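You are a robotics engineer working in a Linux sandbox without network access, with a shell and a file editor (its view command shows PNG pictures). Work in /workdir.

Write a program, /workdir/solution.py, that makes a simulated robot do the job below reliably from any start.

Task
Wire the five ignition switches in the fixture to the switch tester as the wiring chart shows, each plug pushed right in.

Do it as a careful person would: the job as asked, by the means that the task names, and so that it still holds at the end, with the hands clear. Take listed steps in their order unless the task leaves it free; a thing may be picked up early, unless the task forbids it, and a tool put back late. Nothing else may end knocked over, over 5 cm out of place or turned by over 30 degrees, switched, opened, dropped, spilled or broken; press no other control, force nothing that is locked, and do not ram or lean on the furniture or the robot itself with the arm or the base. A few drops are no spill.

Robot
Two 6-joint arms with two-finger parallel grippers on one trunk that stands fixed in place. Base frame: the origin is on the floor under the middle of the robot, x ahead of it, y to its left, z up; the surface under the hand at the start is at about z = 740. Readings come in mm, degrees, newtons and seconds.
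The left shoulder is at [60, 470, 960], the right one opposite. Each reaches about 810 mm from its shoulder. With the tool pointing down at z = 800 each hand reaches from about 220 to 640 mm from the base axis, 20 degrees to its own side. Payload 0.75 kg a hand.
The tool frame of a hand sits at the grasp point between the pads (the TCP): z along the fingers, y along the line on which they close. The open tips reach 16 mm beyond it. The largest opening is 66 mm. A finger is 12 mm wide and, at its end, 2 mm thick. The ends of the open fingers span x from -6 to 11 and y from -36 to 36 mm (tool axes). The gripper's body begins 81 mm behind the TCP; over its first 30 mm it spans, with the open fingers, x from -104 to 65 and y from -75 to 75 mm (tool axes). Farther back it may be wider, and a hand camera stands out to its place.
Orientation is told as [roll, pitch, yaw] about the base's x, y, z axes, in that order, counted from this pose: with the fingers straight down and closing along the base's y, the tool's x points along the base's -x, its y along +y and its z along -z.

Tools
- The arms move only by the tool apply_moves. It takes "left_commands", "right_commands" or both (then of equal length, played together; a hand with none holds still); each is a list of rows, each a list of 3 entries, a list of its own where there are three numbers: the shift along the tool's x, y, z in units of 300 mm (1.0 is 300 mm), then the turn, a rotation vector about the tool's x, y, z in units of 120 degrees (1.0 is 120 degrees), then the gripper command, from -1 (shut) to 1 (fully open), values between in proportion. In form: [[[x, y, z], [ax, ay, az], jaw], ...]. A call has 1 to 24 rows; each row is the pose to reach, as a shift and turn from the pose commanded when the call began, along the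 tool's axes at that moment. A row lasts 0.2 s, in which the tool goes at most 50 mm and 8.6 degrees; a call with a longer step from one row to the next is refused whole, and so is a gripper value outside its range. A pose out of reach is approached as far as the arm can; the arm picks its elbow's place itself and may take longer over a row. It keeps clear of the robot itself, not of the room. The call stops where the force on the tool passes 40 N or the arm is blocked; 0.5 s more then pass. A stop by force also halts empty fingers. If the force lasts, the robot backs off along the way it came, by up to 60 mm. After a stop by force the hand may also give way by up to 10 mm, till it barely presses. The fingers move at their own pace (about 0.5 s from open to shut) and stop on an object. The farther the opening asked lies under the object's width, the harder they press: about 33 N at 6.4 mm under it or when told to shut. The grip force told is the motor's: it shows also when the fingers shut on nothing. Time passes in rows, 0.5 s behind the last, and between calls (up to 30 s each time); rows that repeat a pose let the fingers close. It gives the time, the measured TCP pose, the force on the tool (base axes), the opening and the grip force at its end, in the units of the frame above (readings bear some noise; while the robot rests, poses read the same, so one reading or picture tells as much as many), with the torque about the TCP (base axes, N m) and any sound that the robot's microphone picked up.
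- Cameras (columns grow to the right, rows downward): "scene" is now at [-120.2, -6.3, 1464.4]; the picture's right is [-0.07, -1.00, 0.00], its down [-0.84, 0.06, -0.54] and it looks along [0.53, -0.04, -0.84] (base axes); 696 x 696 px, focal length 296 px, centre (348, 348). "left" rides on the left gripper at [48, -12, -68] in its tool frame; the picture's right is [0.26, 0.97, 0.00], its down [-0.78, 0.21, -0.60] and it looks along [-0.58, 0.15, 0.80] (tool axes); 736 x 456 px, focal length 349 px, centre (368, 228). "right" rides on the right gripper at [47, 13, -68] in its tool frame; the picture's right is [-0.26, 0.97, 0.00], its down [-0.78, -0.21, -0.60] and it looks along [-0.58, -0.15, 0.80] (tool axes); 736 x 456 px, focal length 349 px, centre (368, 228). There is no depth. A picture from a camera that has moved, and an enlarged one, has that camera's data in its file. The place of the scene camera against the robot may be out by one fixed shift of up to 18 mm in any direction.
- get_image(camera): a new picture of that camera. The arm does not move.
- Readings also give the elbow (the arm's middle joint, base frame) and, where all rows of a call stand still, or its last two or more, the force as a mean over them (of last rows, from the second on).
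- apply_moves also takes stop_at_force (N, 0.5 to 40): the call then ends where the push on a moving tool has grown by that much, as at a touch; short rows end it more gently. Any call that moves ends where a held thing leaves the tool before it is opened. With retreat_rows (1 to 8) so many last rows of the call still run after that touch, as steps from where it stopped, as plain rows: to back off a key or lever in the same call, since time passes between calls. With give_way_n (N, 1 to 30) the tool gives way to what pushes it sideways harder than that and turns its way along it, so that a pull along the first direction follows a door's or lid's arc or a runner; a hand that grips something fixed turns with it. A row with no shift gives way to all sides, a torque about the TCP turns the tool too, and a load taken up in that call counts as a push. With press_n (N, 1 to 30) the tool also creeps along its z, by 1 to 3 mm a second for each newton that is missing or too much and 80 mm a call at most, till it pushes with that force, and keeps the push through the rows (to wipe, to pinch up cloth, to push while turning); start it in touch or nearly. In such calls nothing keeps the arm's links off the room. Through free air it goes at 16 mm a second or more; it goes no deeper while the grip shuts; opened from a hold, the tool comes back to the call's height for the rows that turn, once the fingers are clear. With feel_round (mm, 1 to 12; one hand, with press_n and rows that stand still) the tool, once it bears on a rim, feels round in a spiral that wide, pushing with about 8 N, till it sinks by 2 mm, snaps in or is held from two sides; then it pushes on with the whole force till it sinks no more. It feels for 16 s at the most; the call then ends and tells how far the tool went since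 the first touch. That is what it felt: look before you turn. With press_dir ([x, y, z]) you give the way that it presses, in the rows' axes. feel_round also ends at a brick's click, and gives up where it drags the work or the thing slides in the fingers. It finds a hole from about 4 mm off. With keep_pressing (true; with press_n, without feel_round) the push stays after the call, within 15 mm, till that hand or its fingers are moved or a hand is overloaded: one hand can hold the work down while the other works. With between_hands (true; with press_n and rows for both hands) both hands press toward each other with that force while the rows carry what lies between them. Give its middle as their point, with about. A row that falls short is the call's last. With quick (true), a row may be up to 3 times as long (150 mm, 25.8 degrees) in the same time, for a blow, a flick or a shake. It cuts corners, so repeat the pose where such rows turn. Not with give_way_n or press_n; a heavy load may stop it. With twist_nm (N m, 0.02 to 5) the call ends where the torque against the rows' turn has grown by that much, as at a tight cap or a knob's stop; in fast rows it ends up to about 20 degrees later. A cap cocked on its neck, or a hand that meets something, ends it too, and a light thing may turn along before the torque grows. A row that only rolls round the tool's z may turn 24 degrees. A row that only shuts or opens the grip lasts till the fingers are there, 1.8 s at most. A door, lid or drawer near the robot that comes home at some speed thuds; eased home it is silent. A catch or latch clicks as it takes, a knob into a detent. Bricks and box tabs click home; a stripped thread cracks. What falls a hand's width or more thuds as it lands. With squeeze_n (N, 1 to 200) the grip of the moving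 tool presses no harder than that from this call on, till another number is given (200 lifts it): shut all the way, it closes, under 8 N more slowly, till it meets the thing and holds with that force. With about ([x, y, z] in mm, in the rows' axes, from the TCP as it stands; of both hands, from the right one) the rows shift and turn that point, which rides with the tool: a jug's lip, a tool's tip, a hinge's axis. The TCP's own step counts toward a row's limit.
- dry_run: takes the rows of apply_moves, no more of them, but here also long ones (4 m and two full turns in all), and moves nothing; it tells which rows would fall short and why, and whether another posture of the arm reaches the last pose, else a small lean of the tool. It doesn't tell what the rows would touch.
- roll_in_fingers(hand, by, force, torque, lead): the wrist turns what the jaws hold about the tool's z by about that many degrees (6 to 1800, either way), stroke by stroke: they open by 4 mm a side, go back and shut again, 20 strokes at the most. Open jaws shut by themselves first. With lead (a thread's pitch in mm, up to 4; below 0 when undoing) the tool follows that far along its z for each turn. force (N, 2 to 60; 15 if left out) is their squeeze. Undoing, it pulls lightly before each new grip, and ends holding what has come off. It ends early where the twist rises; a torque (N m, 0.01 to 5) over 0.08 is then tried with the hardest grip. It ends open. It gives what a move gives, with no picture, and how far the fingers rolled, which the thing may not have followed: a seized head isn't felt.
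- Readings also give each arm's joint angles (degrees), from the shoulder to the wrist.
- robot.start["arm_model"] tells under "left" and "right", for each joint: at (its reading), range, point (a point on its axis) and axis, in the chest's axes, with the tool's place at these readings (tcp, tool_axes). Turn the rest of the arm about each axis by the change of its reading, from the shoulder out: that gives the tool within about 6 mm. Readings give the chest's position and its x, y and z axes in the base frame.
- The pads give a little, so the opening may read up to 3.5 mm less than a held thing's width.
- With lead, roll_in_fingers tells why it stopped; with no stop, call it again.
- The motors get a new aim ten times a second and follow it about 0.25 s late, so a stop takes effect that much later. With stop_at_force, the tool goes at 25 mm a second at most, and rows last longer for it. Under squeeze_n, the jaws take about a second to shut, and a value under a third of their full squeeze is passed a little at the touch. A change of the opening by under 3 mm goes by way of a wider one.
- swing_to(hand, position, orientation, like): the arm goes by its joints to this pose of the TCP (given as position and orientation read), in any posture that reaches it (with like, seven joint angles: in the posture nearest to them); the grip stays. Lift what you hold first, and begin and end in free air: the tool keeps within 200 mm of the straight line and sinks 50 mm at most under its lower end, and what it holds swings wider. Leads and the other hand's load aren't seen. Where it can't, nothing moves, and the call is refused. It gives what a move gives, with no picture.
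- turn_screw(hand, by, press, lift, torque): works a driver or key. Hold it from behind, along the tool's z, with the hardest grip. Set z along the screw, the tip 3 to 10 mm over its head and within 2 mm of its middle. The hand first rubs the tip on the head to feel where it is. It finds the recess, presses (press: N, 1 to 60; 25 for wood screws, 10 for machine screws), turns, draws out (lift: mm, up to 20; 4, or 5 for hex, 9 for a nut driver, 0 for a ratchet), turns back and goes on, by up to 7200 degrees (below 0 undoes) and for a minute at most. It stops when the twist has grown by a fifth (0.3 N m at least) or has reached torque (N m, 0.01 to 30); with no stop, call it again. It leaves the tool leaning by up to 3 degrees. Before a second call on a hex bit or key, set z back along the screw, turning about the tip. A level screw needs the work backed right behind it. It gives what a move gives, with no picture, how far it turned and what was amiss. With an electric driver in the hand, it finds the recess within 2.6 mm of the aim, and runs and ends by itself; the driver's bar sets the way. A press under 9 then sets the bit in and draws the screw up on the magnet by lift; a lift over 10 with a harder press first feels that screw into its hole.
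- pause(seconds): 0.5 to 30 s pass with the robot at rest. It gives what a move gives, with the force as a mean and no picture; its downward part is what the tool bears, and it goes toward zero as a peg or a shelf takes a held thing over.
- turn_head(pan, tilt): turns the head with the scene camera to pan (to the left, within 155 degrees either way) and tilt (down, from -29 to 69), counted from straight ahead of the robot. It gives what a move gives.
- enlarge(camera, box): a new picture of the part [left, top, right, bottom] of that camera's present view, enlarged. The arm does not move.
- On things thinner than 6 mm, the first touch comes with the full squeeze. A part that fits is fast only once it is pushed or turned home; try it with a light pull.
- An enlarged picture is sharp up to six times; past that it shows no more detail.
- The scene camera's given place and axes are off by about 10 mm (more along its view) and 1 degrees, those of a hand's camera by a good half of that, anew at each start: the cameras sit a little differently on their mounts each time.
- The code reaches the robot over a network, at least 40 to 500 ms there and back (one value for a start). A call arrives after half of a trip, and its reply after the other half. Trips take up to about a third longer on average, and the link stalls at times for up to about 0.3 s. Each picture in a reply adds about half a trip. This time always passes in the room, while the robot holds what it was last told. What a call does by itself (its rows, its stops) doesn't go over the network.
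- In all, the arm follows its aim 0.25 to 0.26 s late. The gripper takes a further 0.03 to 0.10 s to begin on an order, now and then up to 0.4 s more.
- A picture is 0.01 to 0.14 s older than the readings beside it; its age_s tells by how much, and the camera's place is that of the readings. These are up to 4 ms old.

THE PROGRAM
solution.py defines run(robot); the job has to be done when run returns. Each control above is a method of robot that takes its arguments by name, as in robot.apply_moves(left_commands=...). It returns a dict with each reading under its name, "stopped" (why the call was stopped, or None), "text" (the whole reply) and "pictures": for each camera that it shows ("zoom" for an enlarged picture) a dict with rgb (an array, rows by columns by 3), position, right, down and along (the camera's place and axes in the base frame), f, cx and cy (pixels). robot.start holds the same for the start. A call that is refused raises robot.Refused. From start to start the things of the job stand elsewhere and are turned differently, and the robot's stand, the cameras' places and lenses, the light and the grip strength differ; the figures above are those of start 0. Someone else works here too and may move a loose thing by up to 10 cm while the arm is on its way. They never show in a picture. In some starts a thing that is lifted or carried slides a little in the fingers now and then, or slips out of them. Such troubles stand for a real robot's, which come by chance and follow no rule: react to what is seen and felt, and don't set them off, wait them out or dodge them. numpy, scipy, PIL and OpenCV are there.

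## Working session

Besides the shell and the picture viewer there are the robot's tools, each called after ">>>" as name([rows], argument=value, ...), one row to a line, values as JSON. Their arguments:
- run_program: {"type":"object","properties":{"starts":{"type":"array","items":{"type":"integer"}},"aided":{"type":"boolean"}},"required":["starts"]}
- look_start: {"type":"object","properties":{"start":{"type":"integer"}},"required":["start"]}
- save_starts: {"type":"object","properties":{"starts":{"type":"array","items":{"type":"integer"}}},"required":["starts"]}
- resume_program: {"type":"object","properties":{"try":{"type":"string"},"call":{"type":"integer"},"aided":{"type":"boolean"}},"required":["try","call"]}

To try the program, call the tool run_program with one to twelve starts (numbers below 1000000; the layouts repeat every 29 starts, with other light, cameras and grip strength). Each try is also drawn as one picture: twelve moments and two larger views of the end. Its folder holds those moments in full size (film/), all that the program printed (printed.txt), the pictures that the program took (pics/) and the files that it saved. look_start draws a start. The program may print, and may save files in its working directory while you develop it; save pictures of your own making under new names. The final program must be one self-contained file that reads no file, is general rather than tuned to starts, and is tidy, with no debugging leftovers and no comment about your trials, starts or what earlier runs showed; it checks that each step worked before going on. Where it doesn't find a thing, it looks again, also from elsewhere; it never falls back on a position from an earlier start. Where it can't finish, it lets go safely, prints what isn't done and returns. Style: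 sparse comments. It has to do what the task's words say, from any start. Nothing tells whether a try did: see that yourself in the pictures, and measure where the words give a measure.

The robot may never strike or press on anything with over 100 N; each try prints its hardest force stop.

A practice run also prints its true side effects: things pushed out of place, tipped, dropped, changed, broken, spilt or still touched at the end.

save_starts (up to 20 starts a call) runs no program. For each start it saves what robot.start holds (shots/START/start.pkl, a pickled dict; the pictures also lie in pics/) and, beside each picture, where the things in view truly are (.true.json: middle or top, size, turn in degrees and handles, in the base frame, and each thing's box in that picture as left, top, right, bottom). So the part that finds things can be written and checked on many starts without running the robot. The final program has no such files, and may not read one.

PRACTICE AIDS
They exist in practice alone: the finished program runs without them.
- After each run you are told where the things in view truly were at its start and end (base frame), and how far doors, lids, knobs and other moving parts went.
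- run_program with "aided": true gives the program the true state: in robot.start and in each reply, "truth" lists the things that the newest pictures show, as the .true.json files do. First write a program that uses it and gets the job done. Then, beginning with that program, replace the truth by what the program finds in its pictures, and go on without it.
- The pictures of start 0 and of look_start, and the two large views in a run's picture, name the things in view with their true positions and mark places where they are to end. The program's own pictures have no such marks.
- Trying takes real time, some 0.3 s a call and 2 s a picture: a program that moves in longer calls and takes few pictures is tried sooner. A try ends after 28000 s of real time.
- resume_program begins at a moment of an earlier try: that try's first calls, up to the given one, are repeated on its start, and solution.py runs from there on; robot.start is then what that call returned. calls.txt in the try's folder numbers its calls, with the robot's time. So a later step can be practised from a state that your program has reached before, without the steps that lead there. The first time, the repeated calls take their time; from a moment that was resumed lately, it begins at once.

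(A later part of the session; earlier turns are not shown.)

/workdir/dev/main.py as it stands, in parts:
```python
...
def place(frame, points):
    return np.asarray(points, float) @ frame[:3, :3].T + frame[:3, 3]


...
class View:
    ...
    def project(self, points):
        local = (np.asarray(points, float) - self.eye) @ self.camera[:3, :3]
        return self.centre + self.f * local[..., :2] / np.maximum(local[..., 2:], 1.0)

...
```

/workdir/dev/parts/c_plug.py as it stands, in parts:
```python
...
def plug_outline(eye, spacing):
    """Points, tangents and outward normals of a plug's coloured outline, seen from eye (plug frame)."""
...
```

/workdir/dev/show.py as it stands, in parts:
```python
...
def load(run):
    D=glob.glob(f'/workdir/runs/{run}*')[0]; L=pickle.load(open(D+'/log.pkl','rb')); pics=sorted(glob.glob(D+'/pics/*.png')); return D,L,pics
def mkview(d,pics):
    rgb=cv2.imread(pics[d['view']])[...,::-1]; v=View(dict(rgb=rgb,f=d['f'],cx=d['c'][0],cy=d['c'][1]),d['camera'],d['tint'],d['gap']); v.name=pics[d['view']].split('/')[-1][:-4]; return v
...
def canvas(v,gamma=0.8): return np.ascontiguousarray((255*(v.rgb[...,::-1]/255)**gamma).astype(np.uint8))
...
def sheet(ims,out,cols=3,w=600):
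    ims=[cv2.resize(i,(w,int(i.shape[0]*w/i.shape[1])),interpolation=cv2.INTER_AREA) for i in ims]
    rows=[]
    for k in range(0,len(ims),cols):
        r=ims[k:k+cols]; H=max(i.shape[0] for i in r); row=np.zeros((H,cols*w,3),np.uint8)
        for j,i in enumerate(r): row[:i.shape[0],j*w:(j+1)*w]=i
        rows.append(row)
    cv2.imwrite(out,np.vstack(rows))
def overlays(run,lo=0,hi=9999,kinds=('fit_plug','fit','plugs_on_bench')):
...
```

View /workdir/view/a.png

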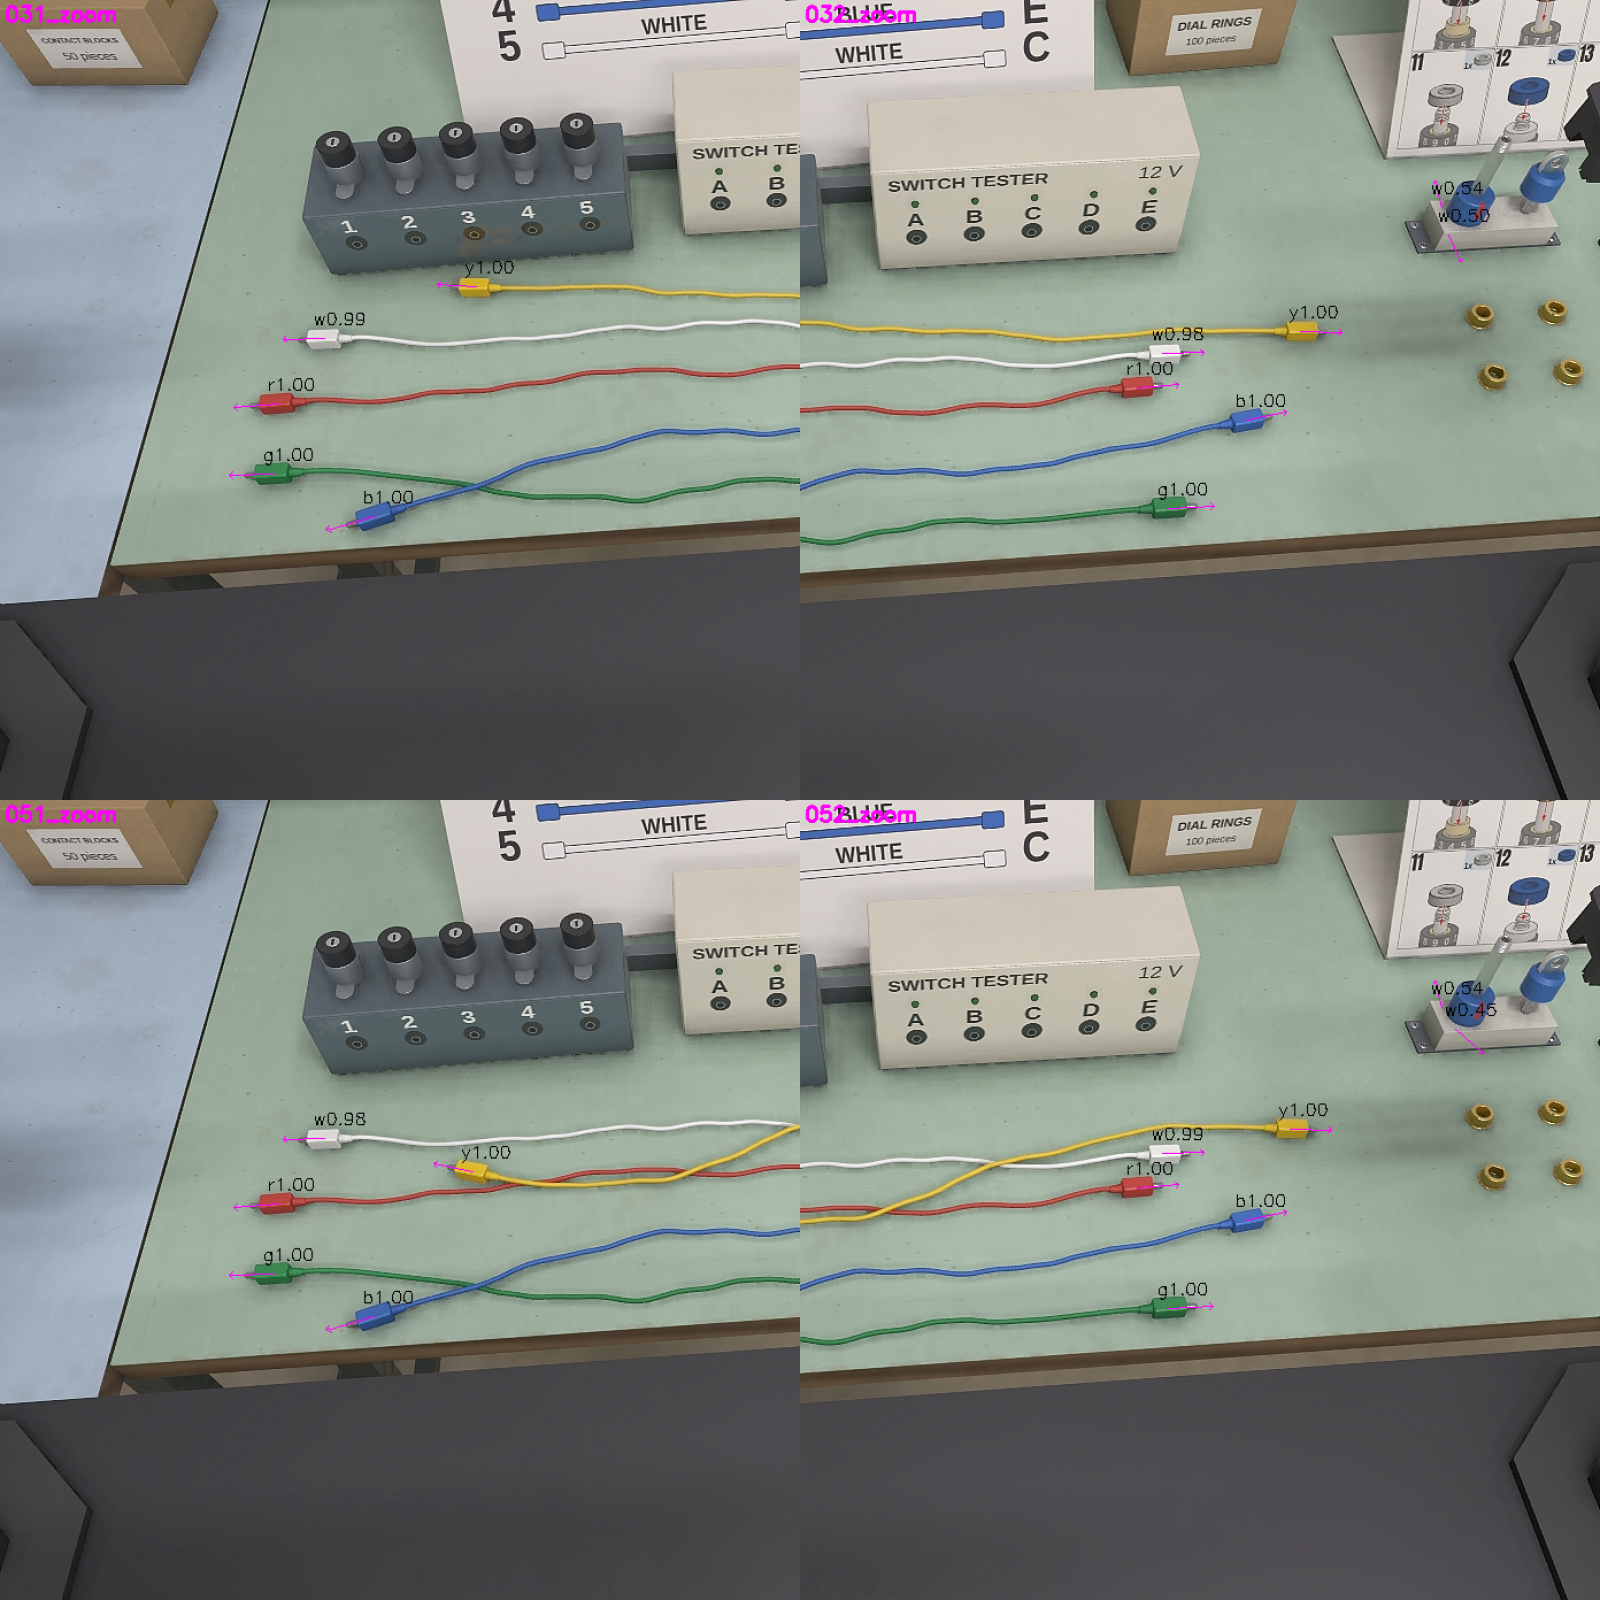

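```bash
cd /workdir/dev; python show.py 011_start0 35 70 3 600 fit_plug
```

```text
7
```

View /workdir/view/a.png

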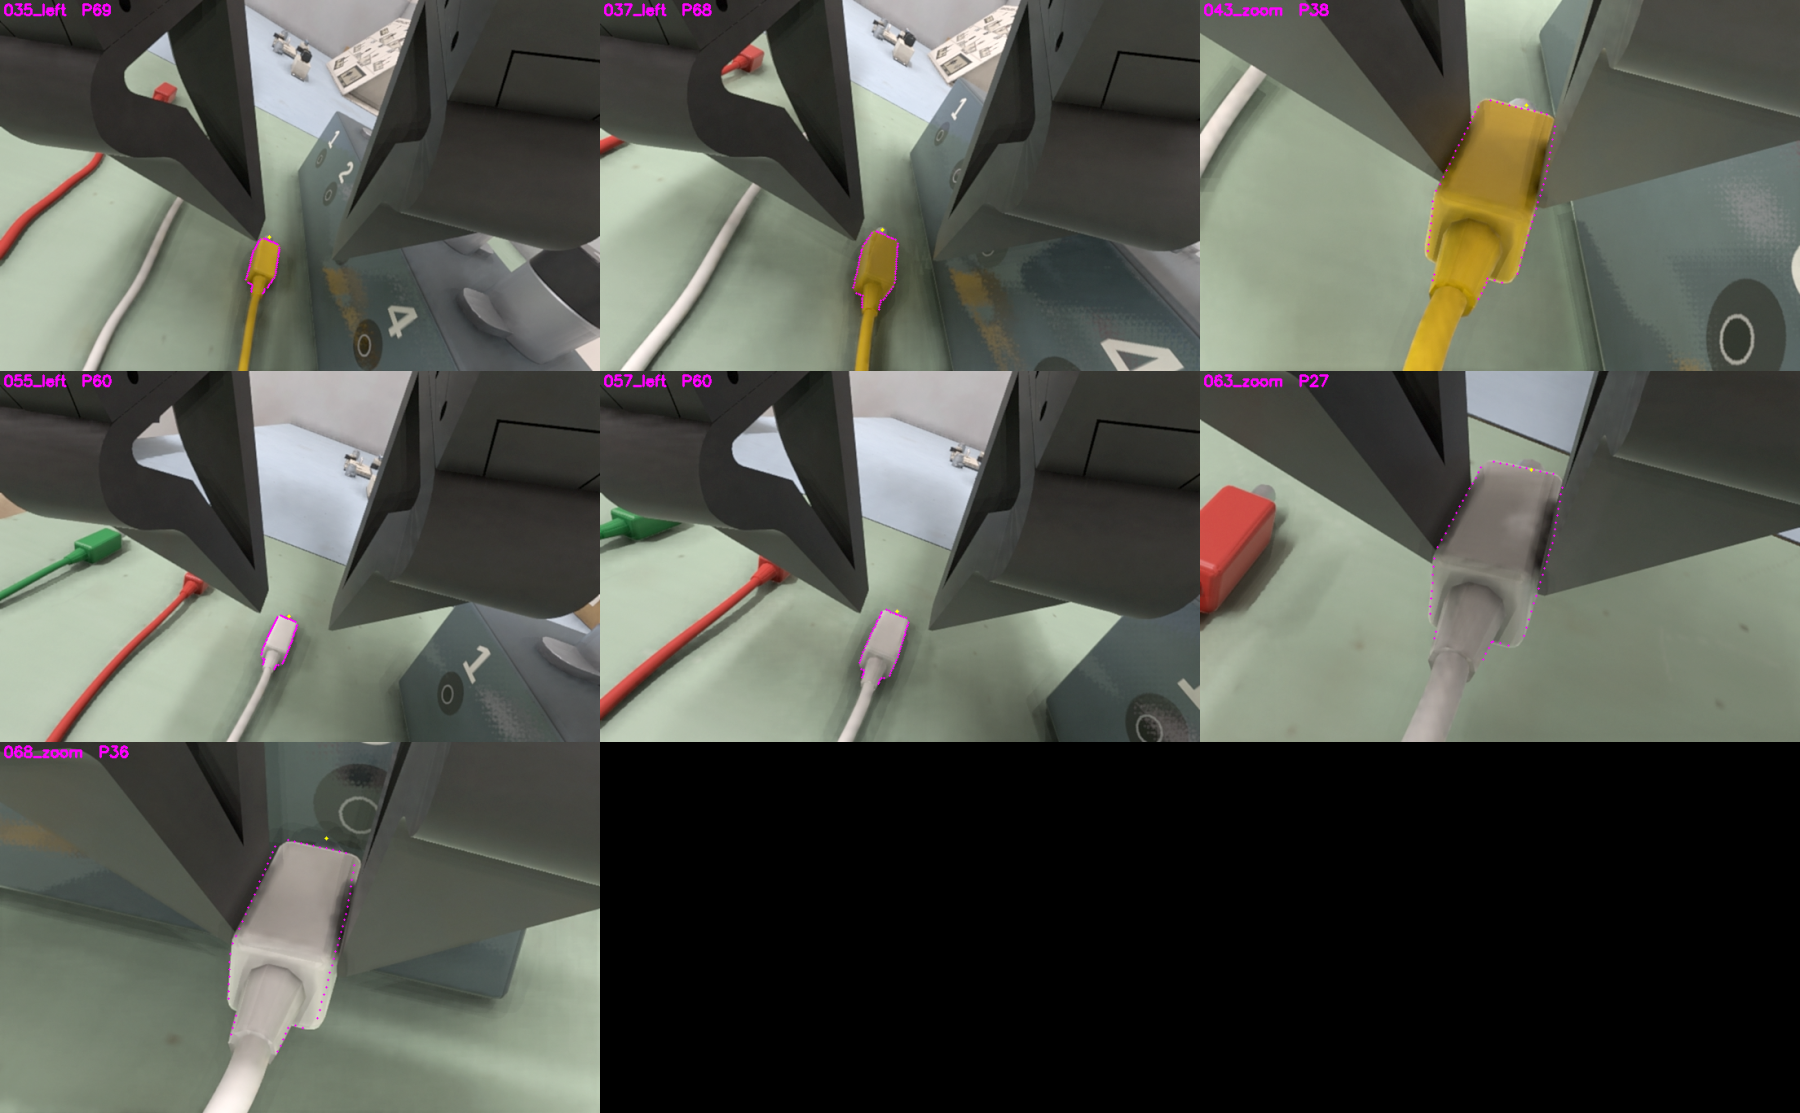

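```bash
cd /workdir/dev; python - <<'EOF'
from show import *
import glob
a=overlays('011_start1',0,9999,['plugs_on_bench'])
p4=sorted(glob.glob('/workdir/runs/011_start4/pics/*.png'))[-2:]
ims=[a[0],a[1],a[-2],a[-1]]+[cv2.imread(p) for p in p4]
sheet(ims,'/workdir/view/a.png',2,700)
EOF
```

```text
(no output)
```

View /workdir/view/a.png

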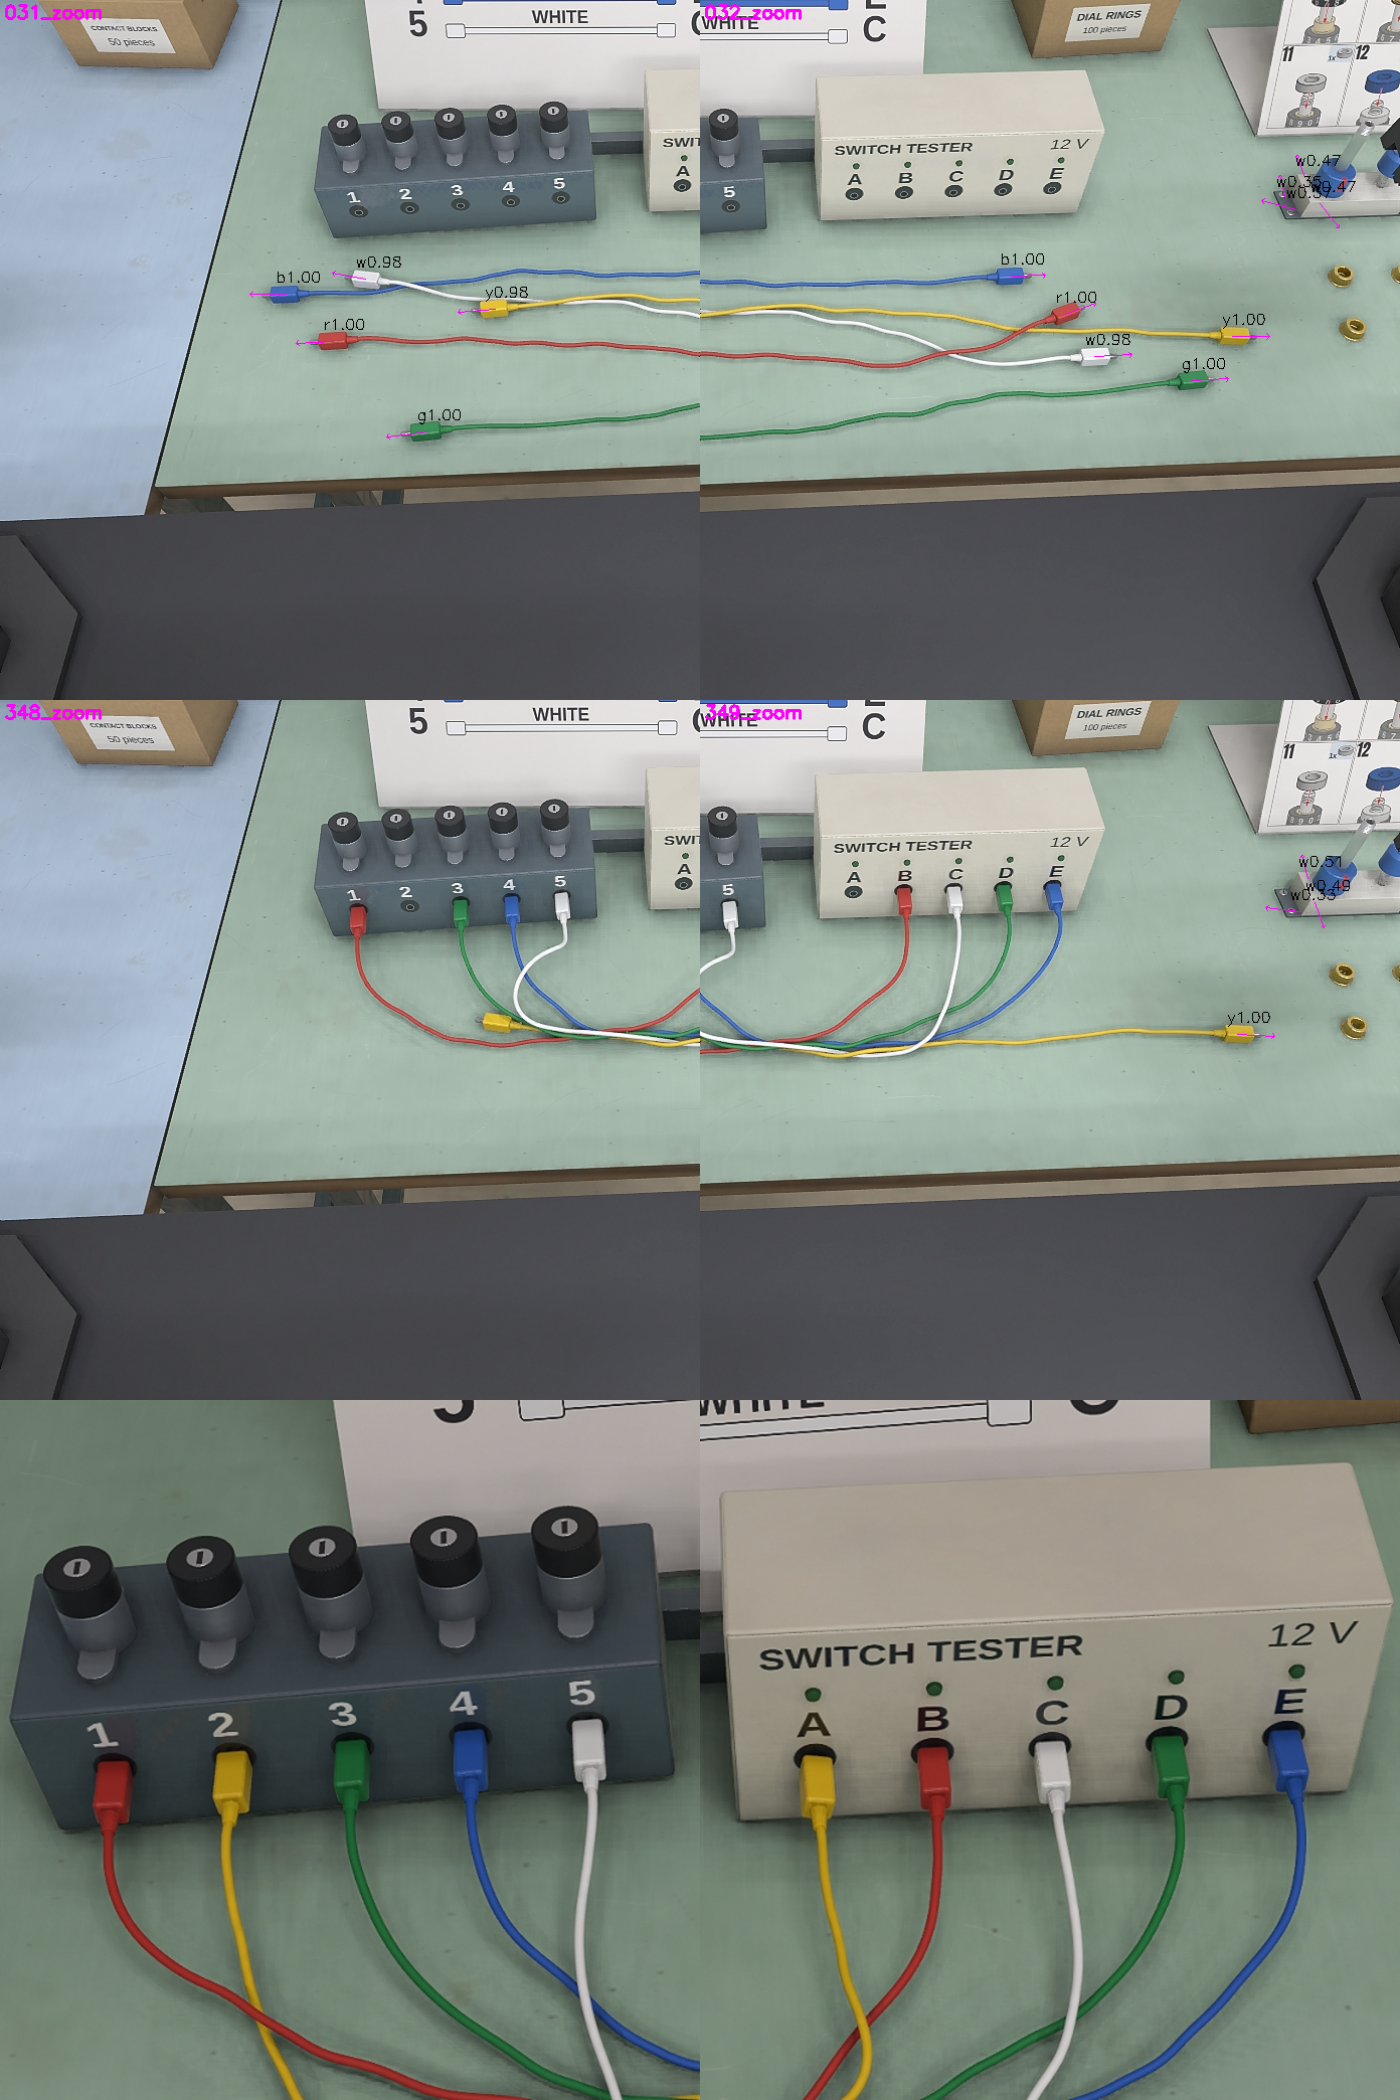

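```bash
cd /workdir/dev; python - <<'EOF'
from show import *
import glob
D,L,pics=load('011_start0')
n=lambda i:int(pics[i].split('/')[-1].split('_')[0])
ims=[]
for i in (90,92,99,101,102,107,119,121,122):
    o=overlays('011_start0',n(i),n(i),['plugs_on_bench','fit_plug'])
    if o: ims.append(o[0] if o[0].shape[0]<500 else o[0][100:560])
sheet(ims,'/workdir/view/a.png',3,600)
EOF
```

```text
(no output)
```

View /workdir/view/a.png

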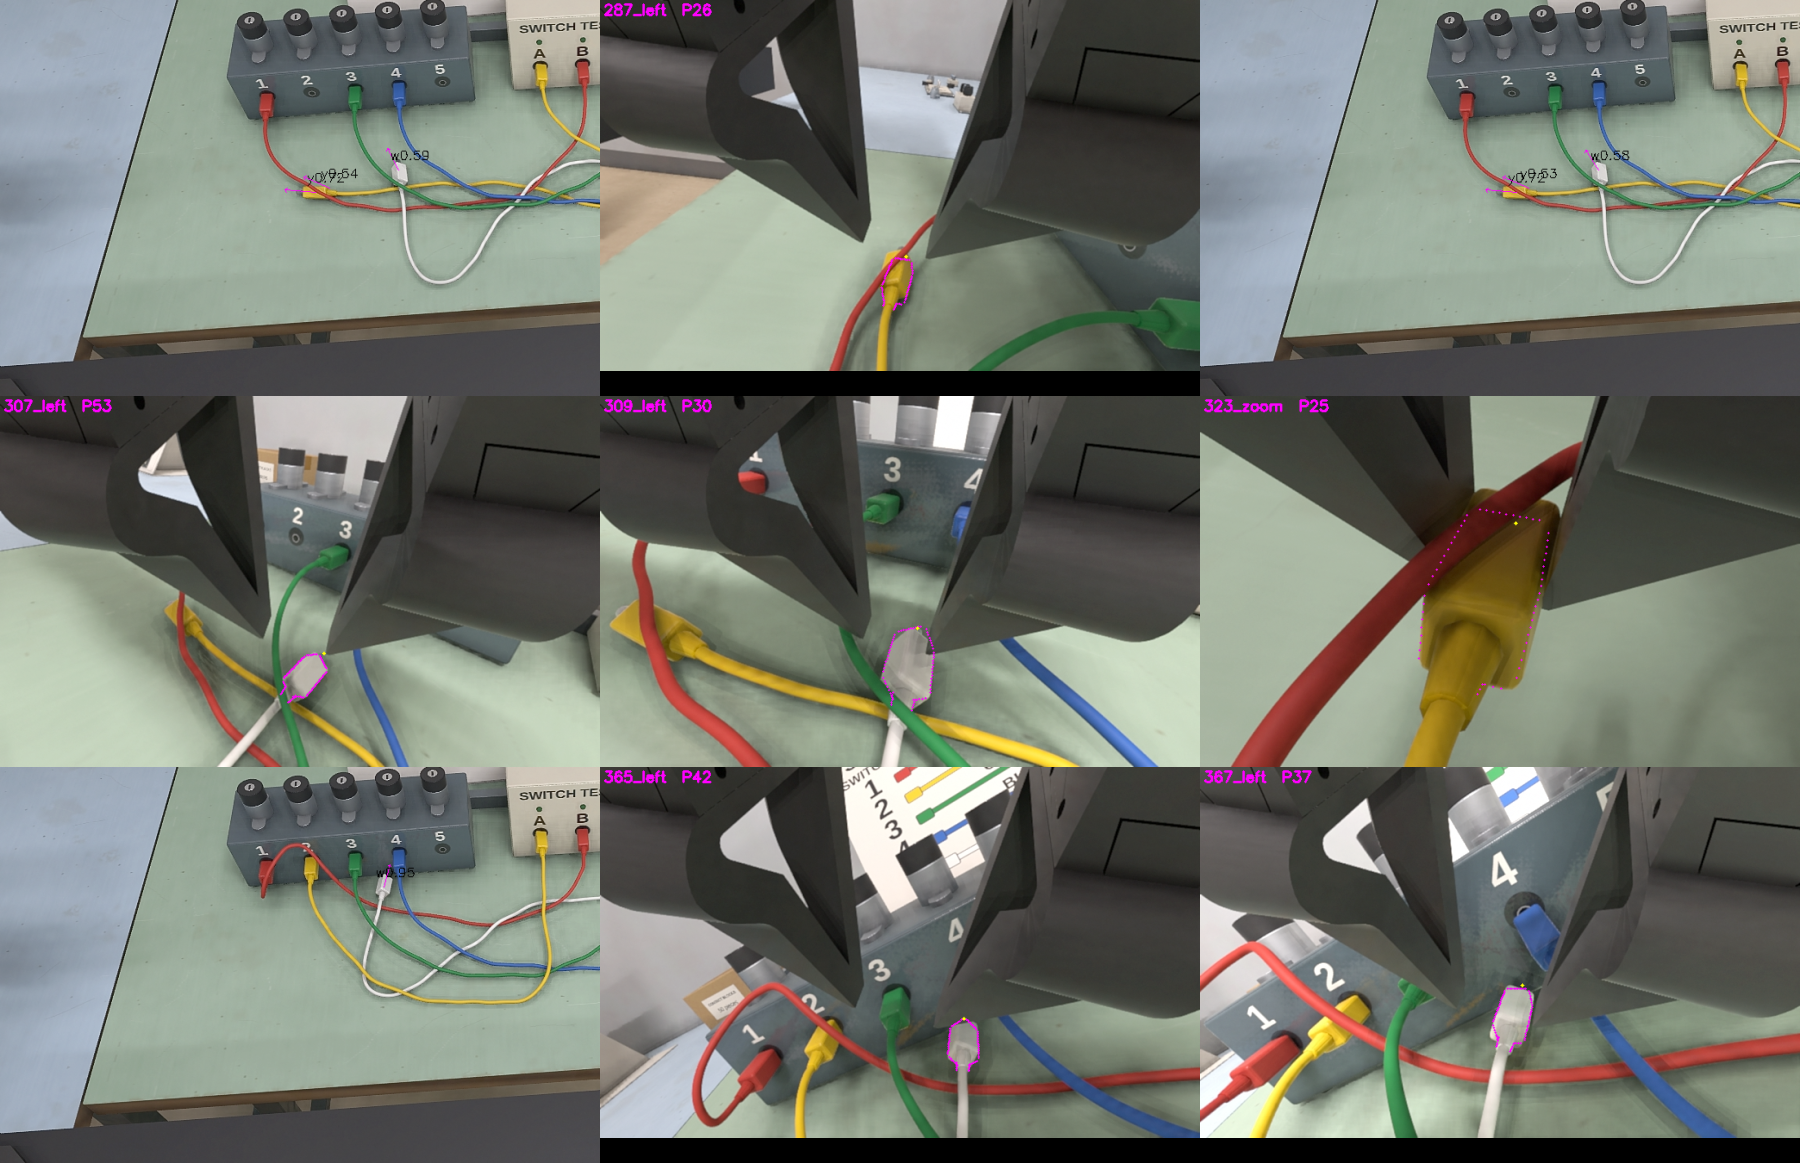

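```bash
cd /workdir/dev
cat > h1.py <<'EOF'
from show import *
import pickle
out=[]
for run in sorted(glob.glob('/workdir/runs/01*')):
    try: D,L,pics=load(run.split('/')[-1])
    except Exception as e: continue
    for name,a,k,r,t in L:
        if name=='fit_plug' and a[0]['view'] is not None:
            d=a[0]; out.append(dict(run=D.split('/')[-1],d=d,file=pics[d['view']],colour=a[1],start=a[2],prior=a[3],res=r,held='zoom' in pics[d['view']]))
pickle.dump(out,open('plugs.pkl','wb')); print(len(out),sum(o['held'] for o in out))
H=[o for o in out if o['held'] and o['run'].startswith('011')]
ims=[]
for i in (5,7,20,40):
    o=H[i]; v=mkview(dict(o['d'],view=0),[o['file']]); c=v.project(o['res'][0][:3,3]).astype(int)
    im=canvas(v,0.7); s=3
    x0,y0=max(c[0]-130,0),max(c[1]-150,0)
    big=cv2.resize(im[y0:y0+300,x0:x0+260],None,fx=s,fy=s,interpolation=cv2.INTER_CUBIC)
    P=place(o['res'][0],plug_outline(place(inv(o['res'][0]),v.eye),1.5)[0])
    for u in (v.project(P)-[x0,y0])*s: cv2.circle(big,(int(u[0]),int(u[1])),1,(255,0,255),-1)
    ims.append(np.ascontiguousarray(big[::-1,::-1]))
sheet(ims,'/workdir/view/a.png',2,780)
EOF
python h1.py
```

```text
169 87
```

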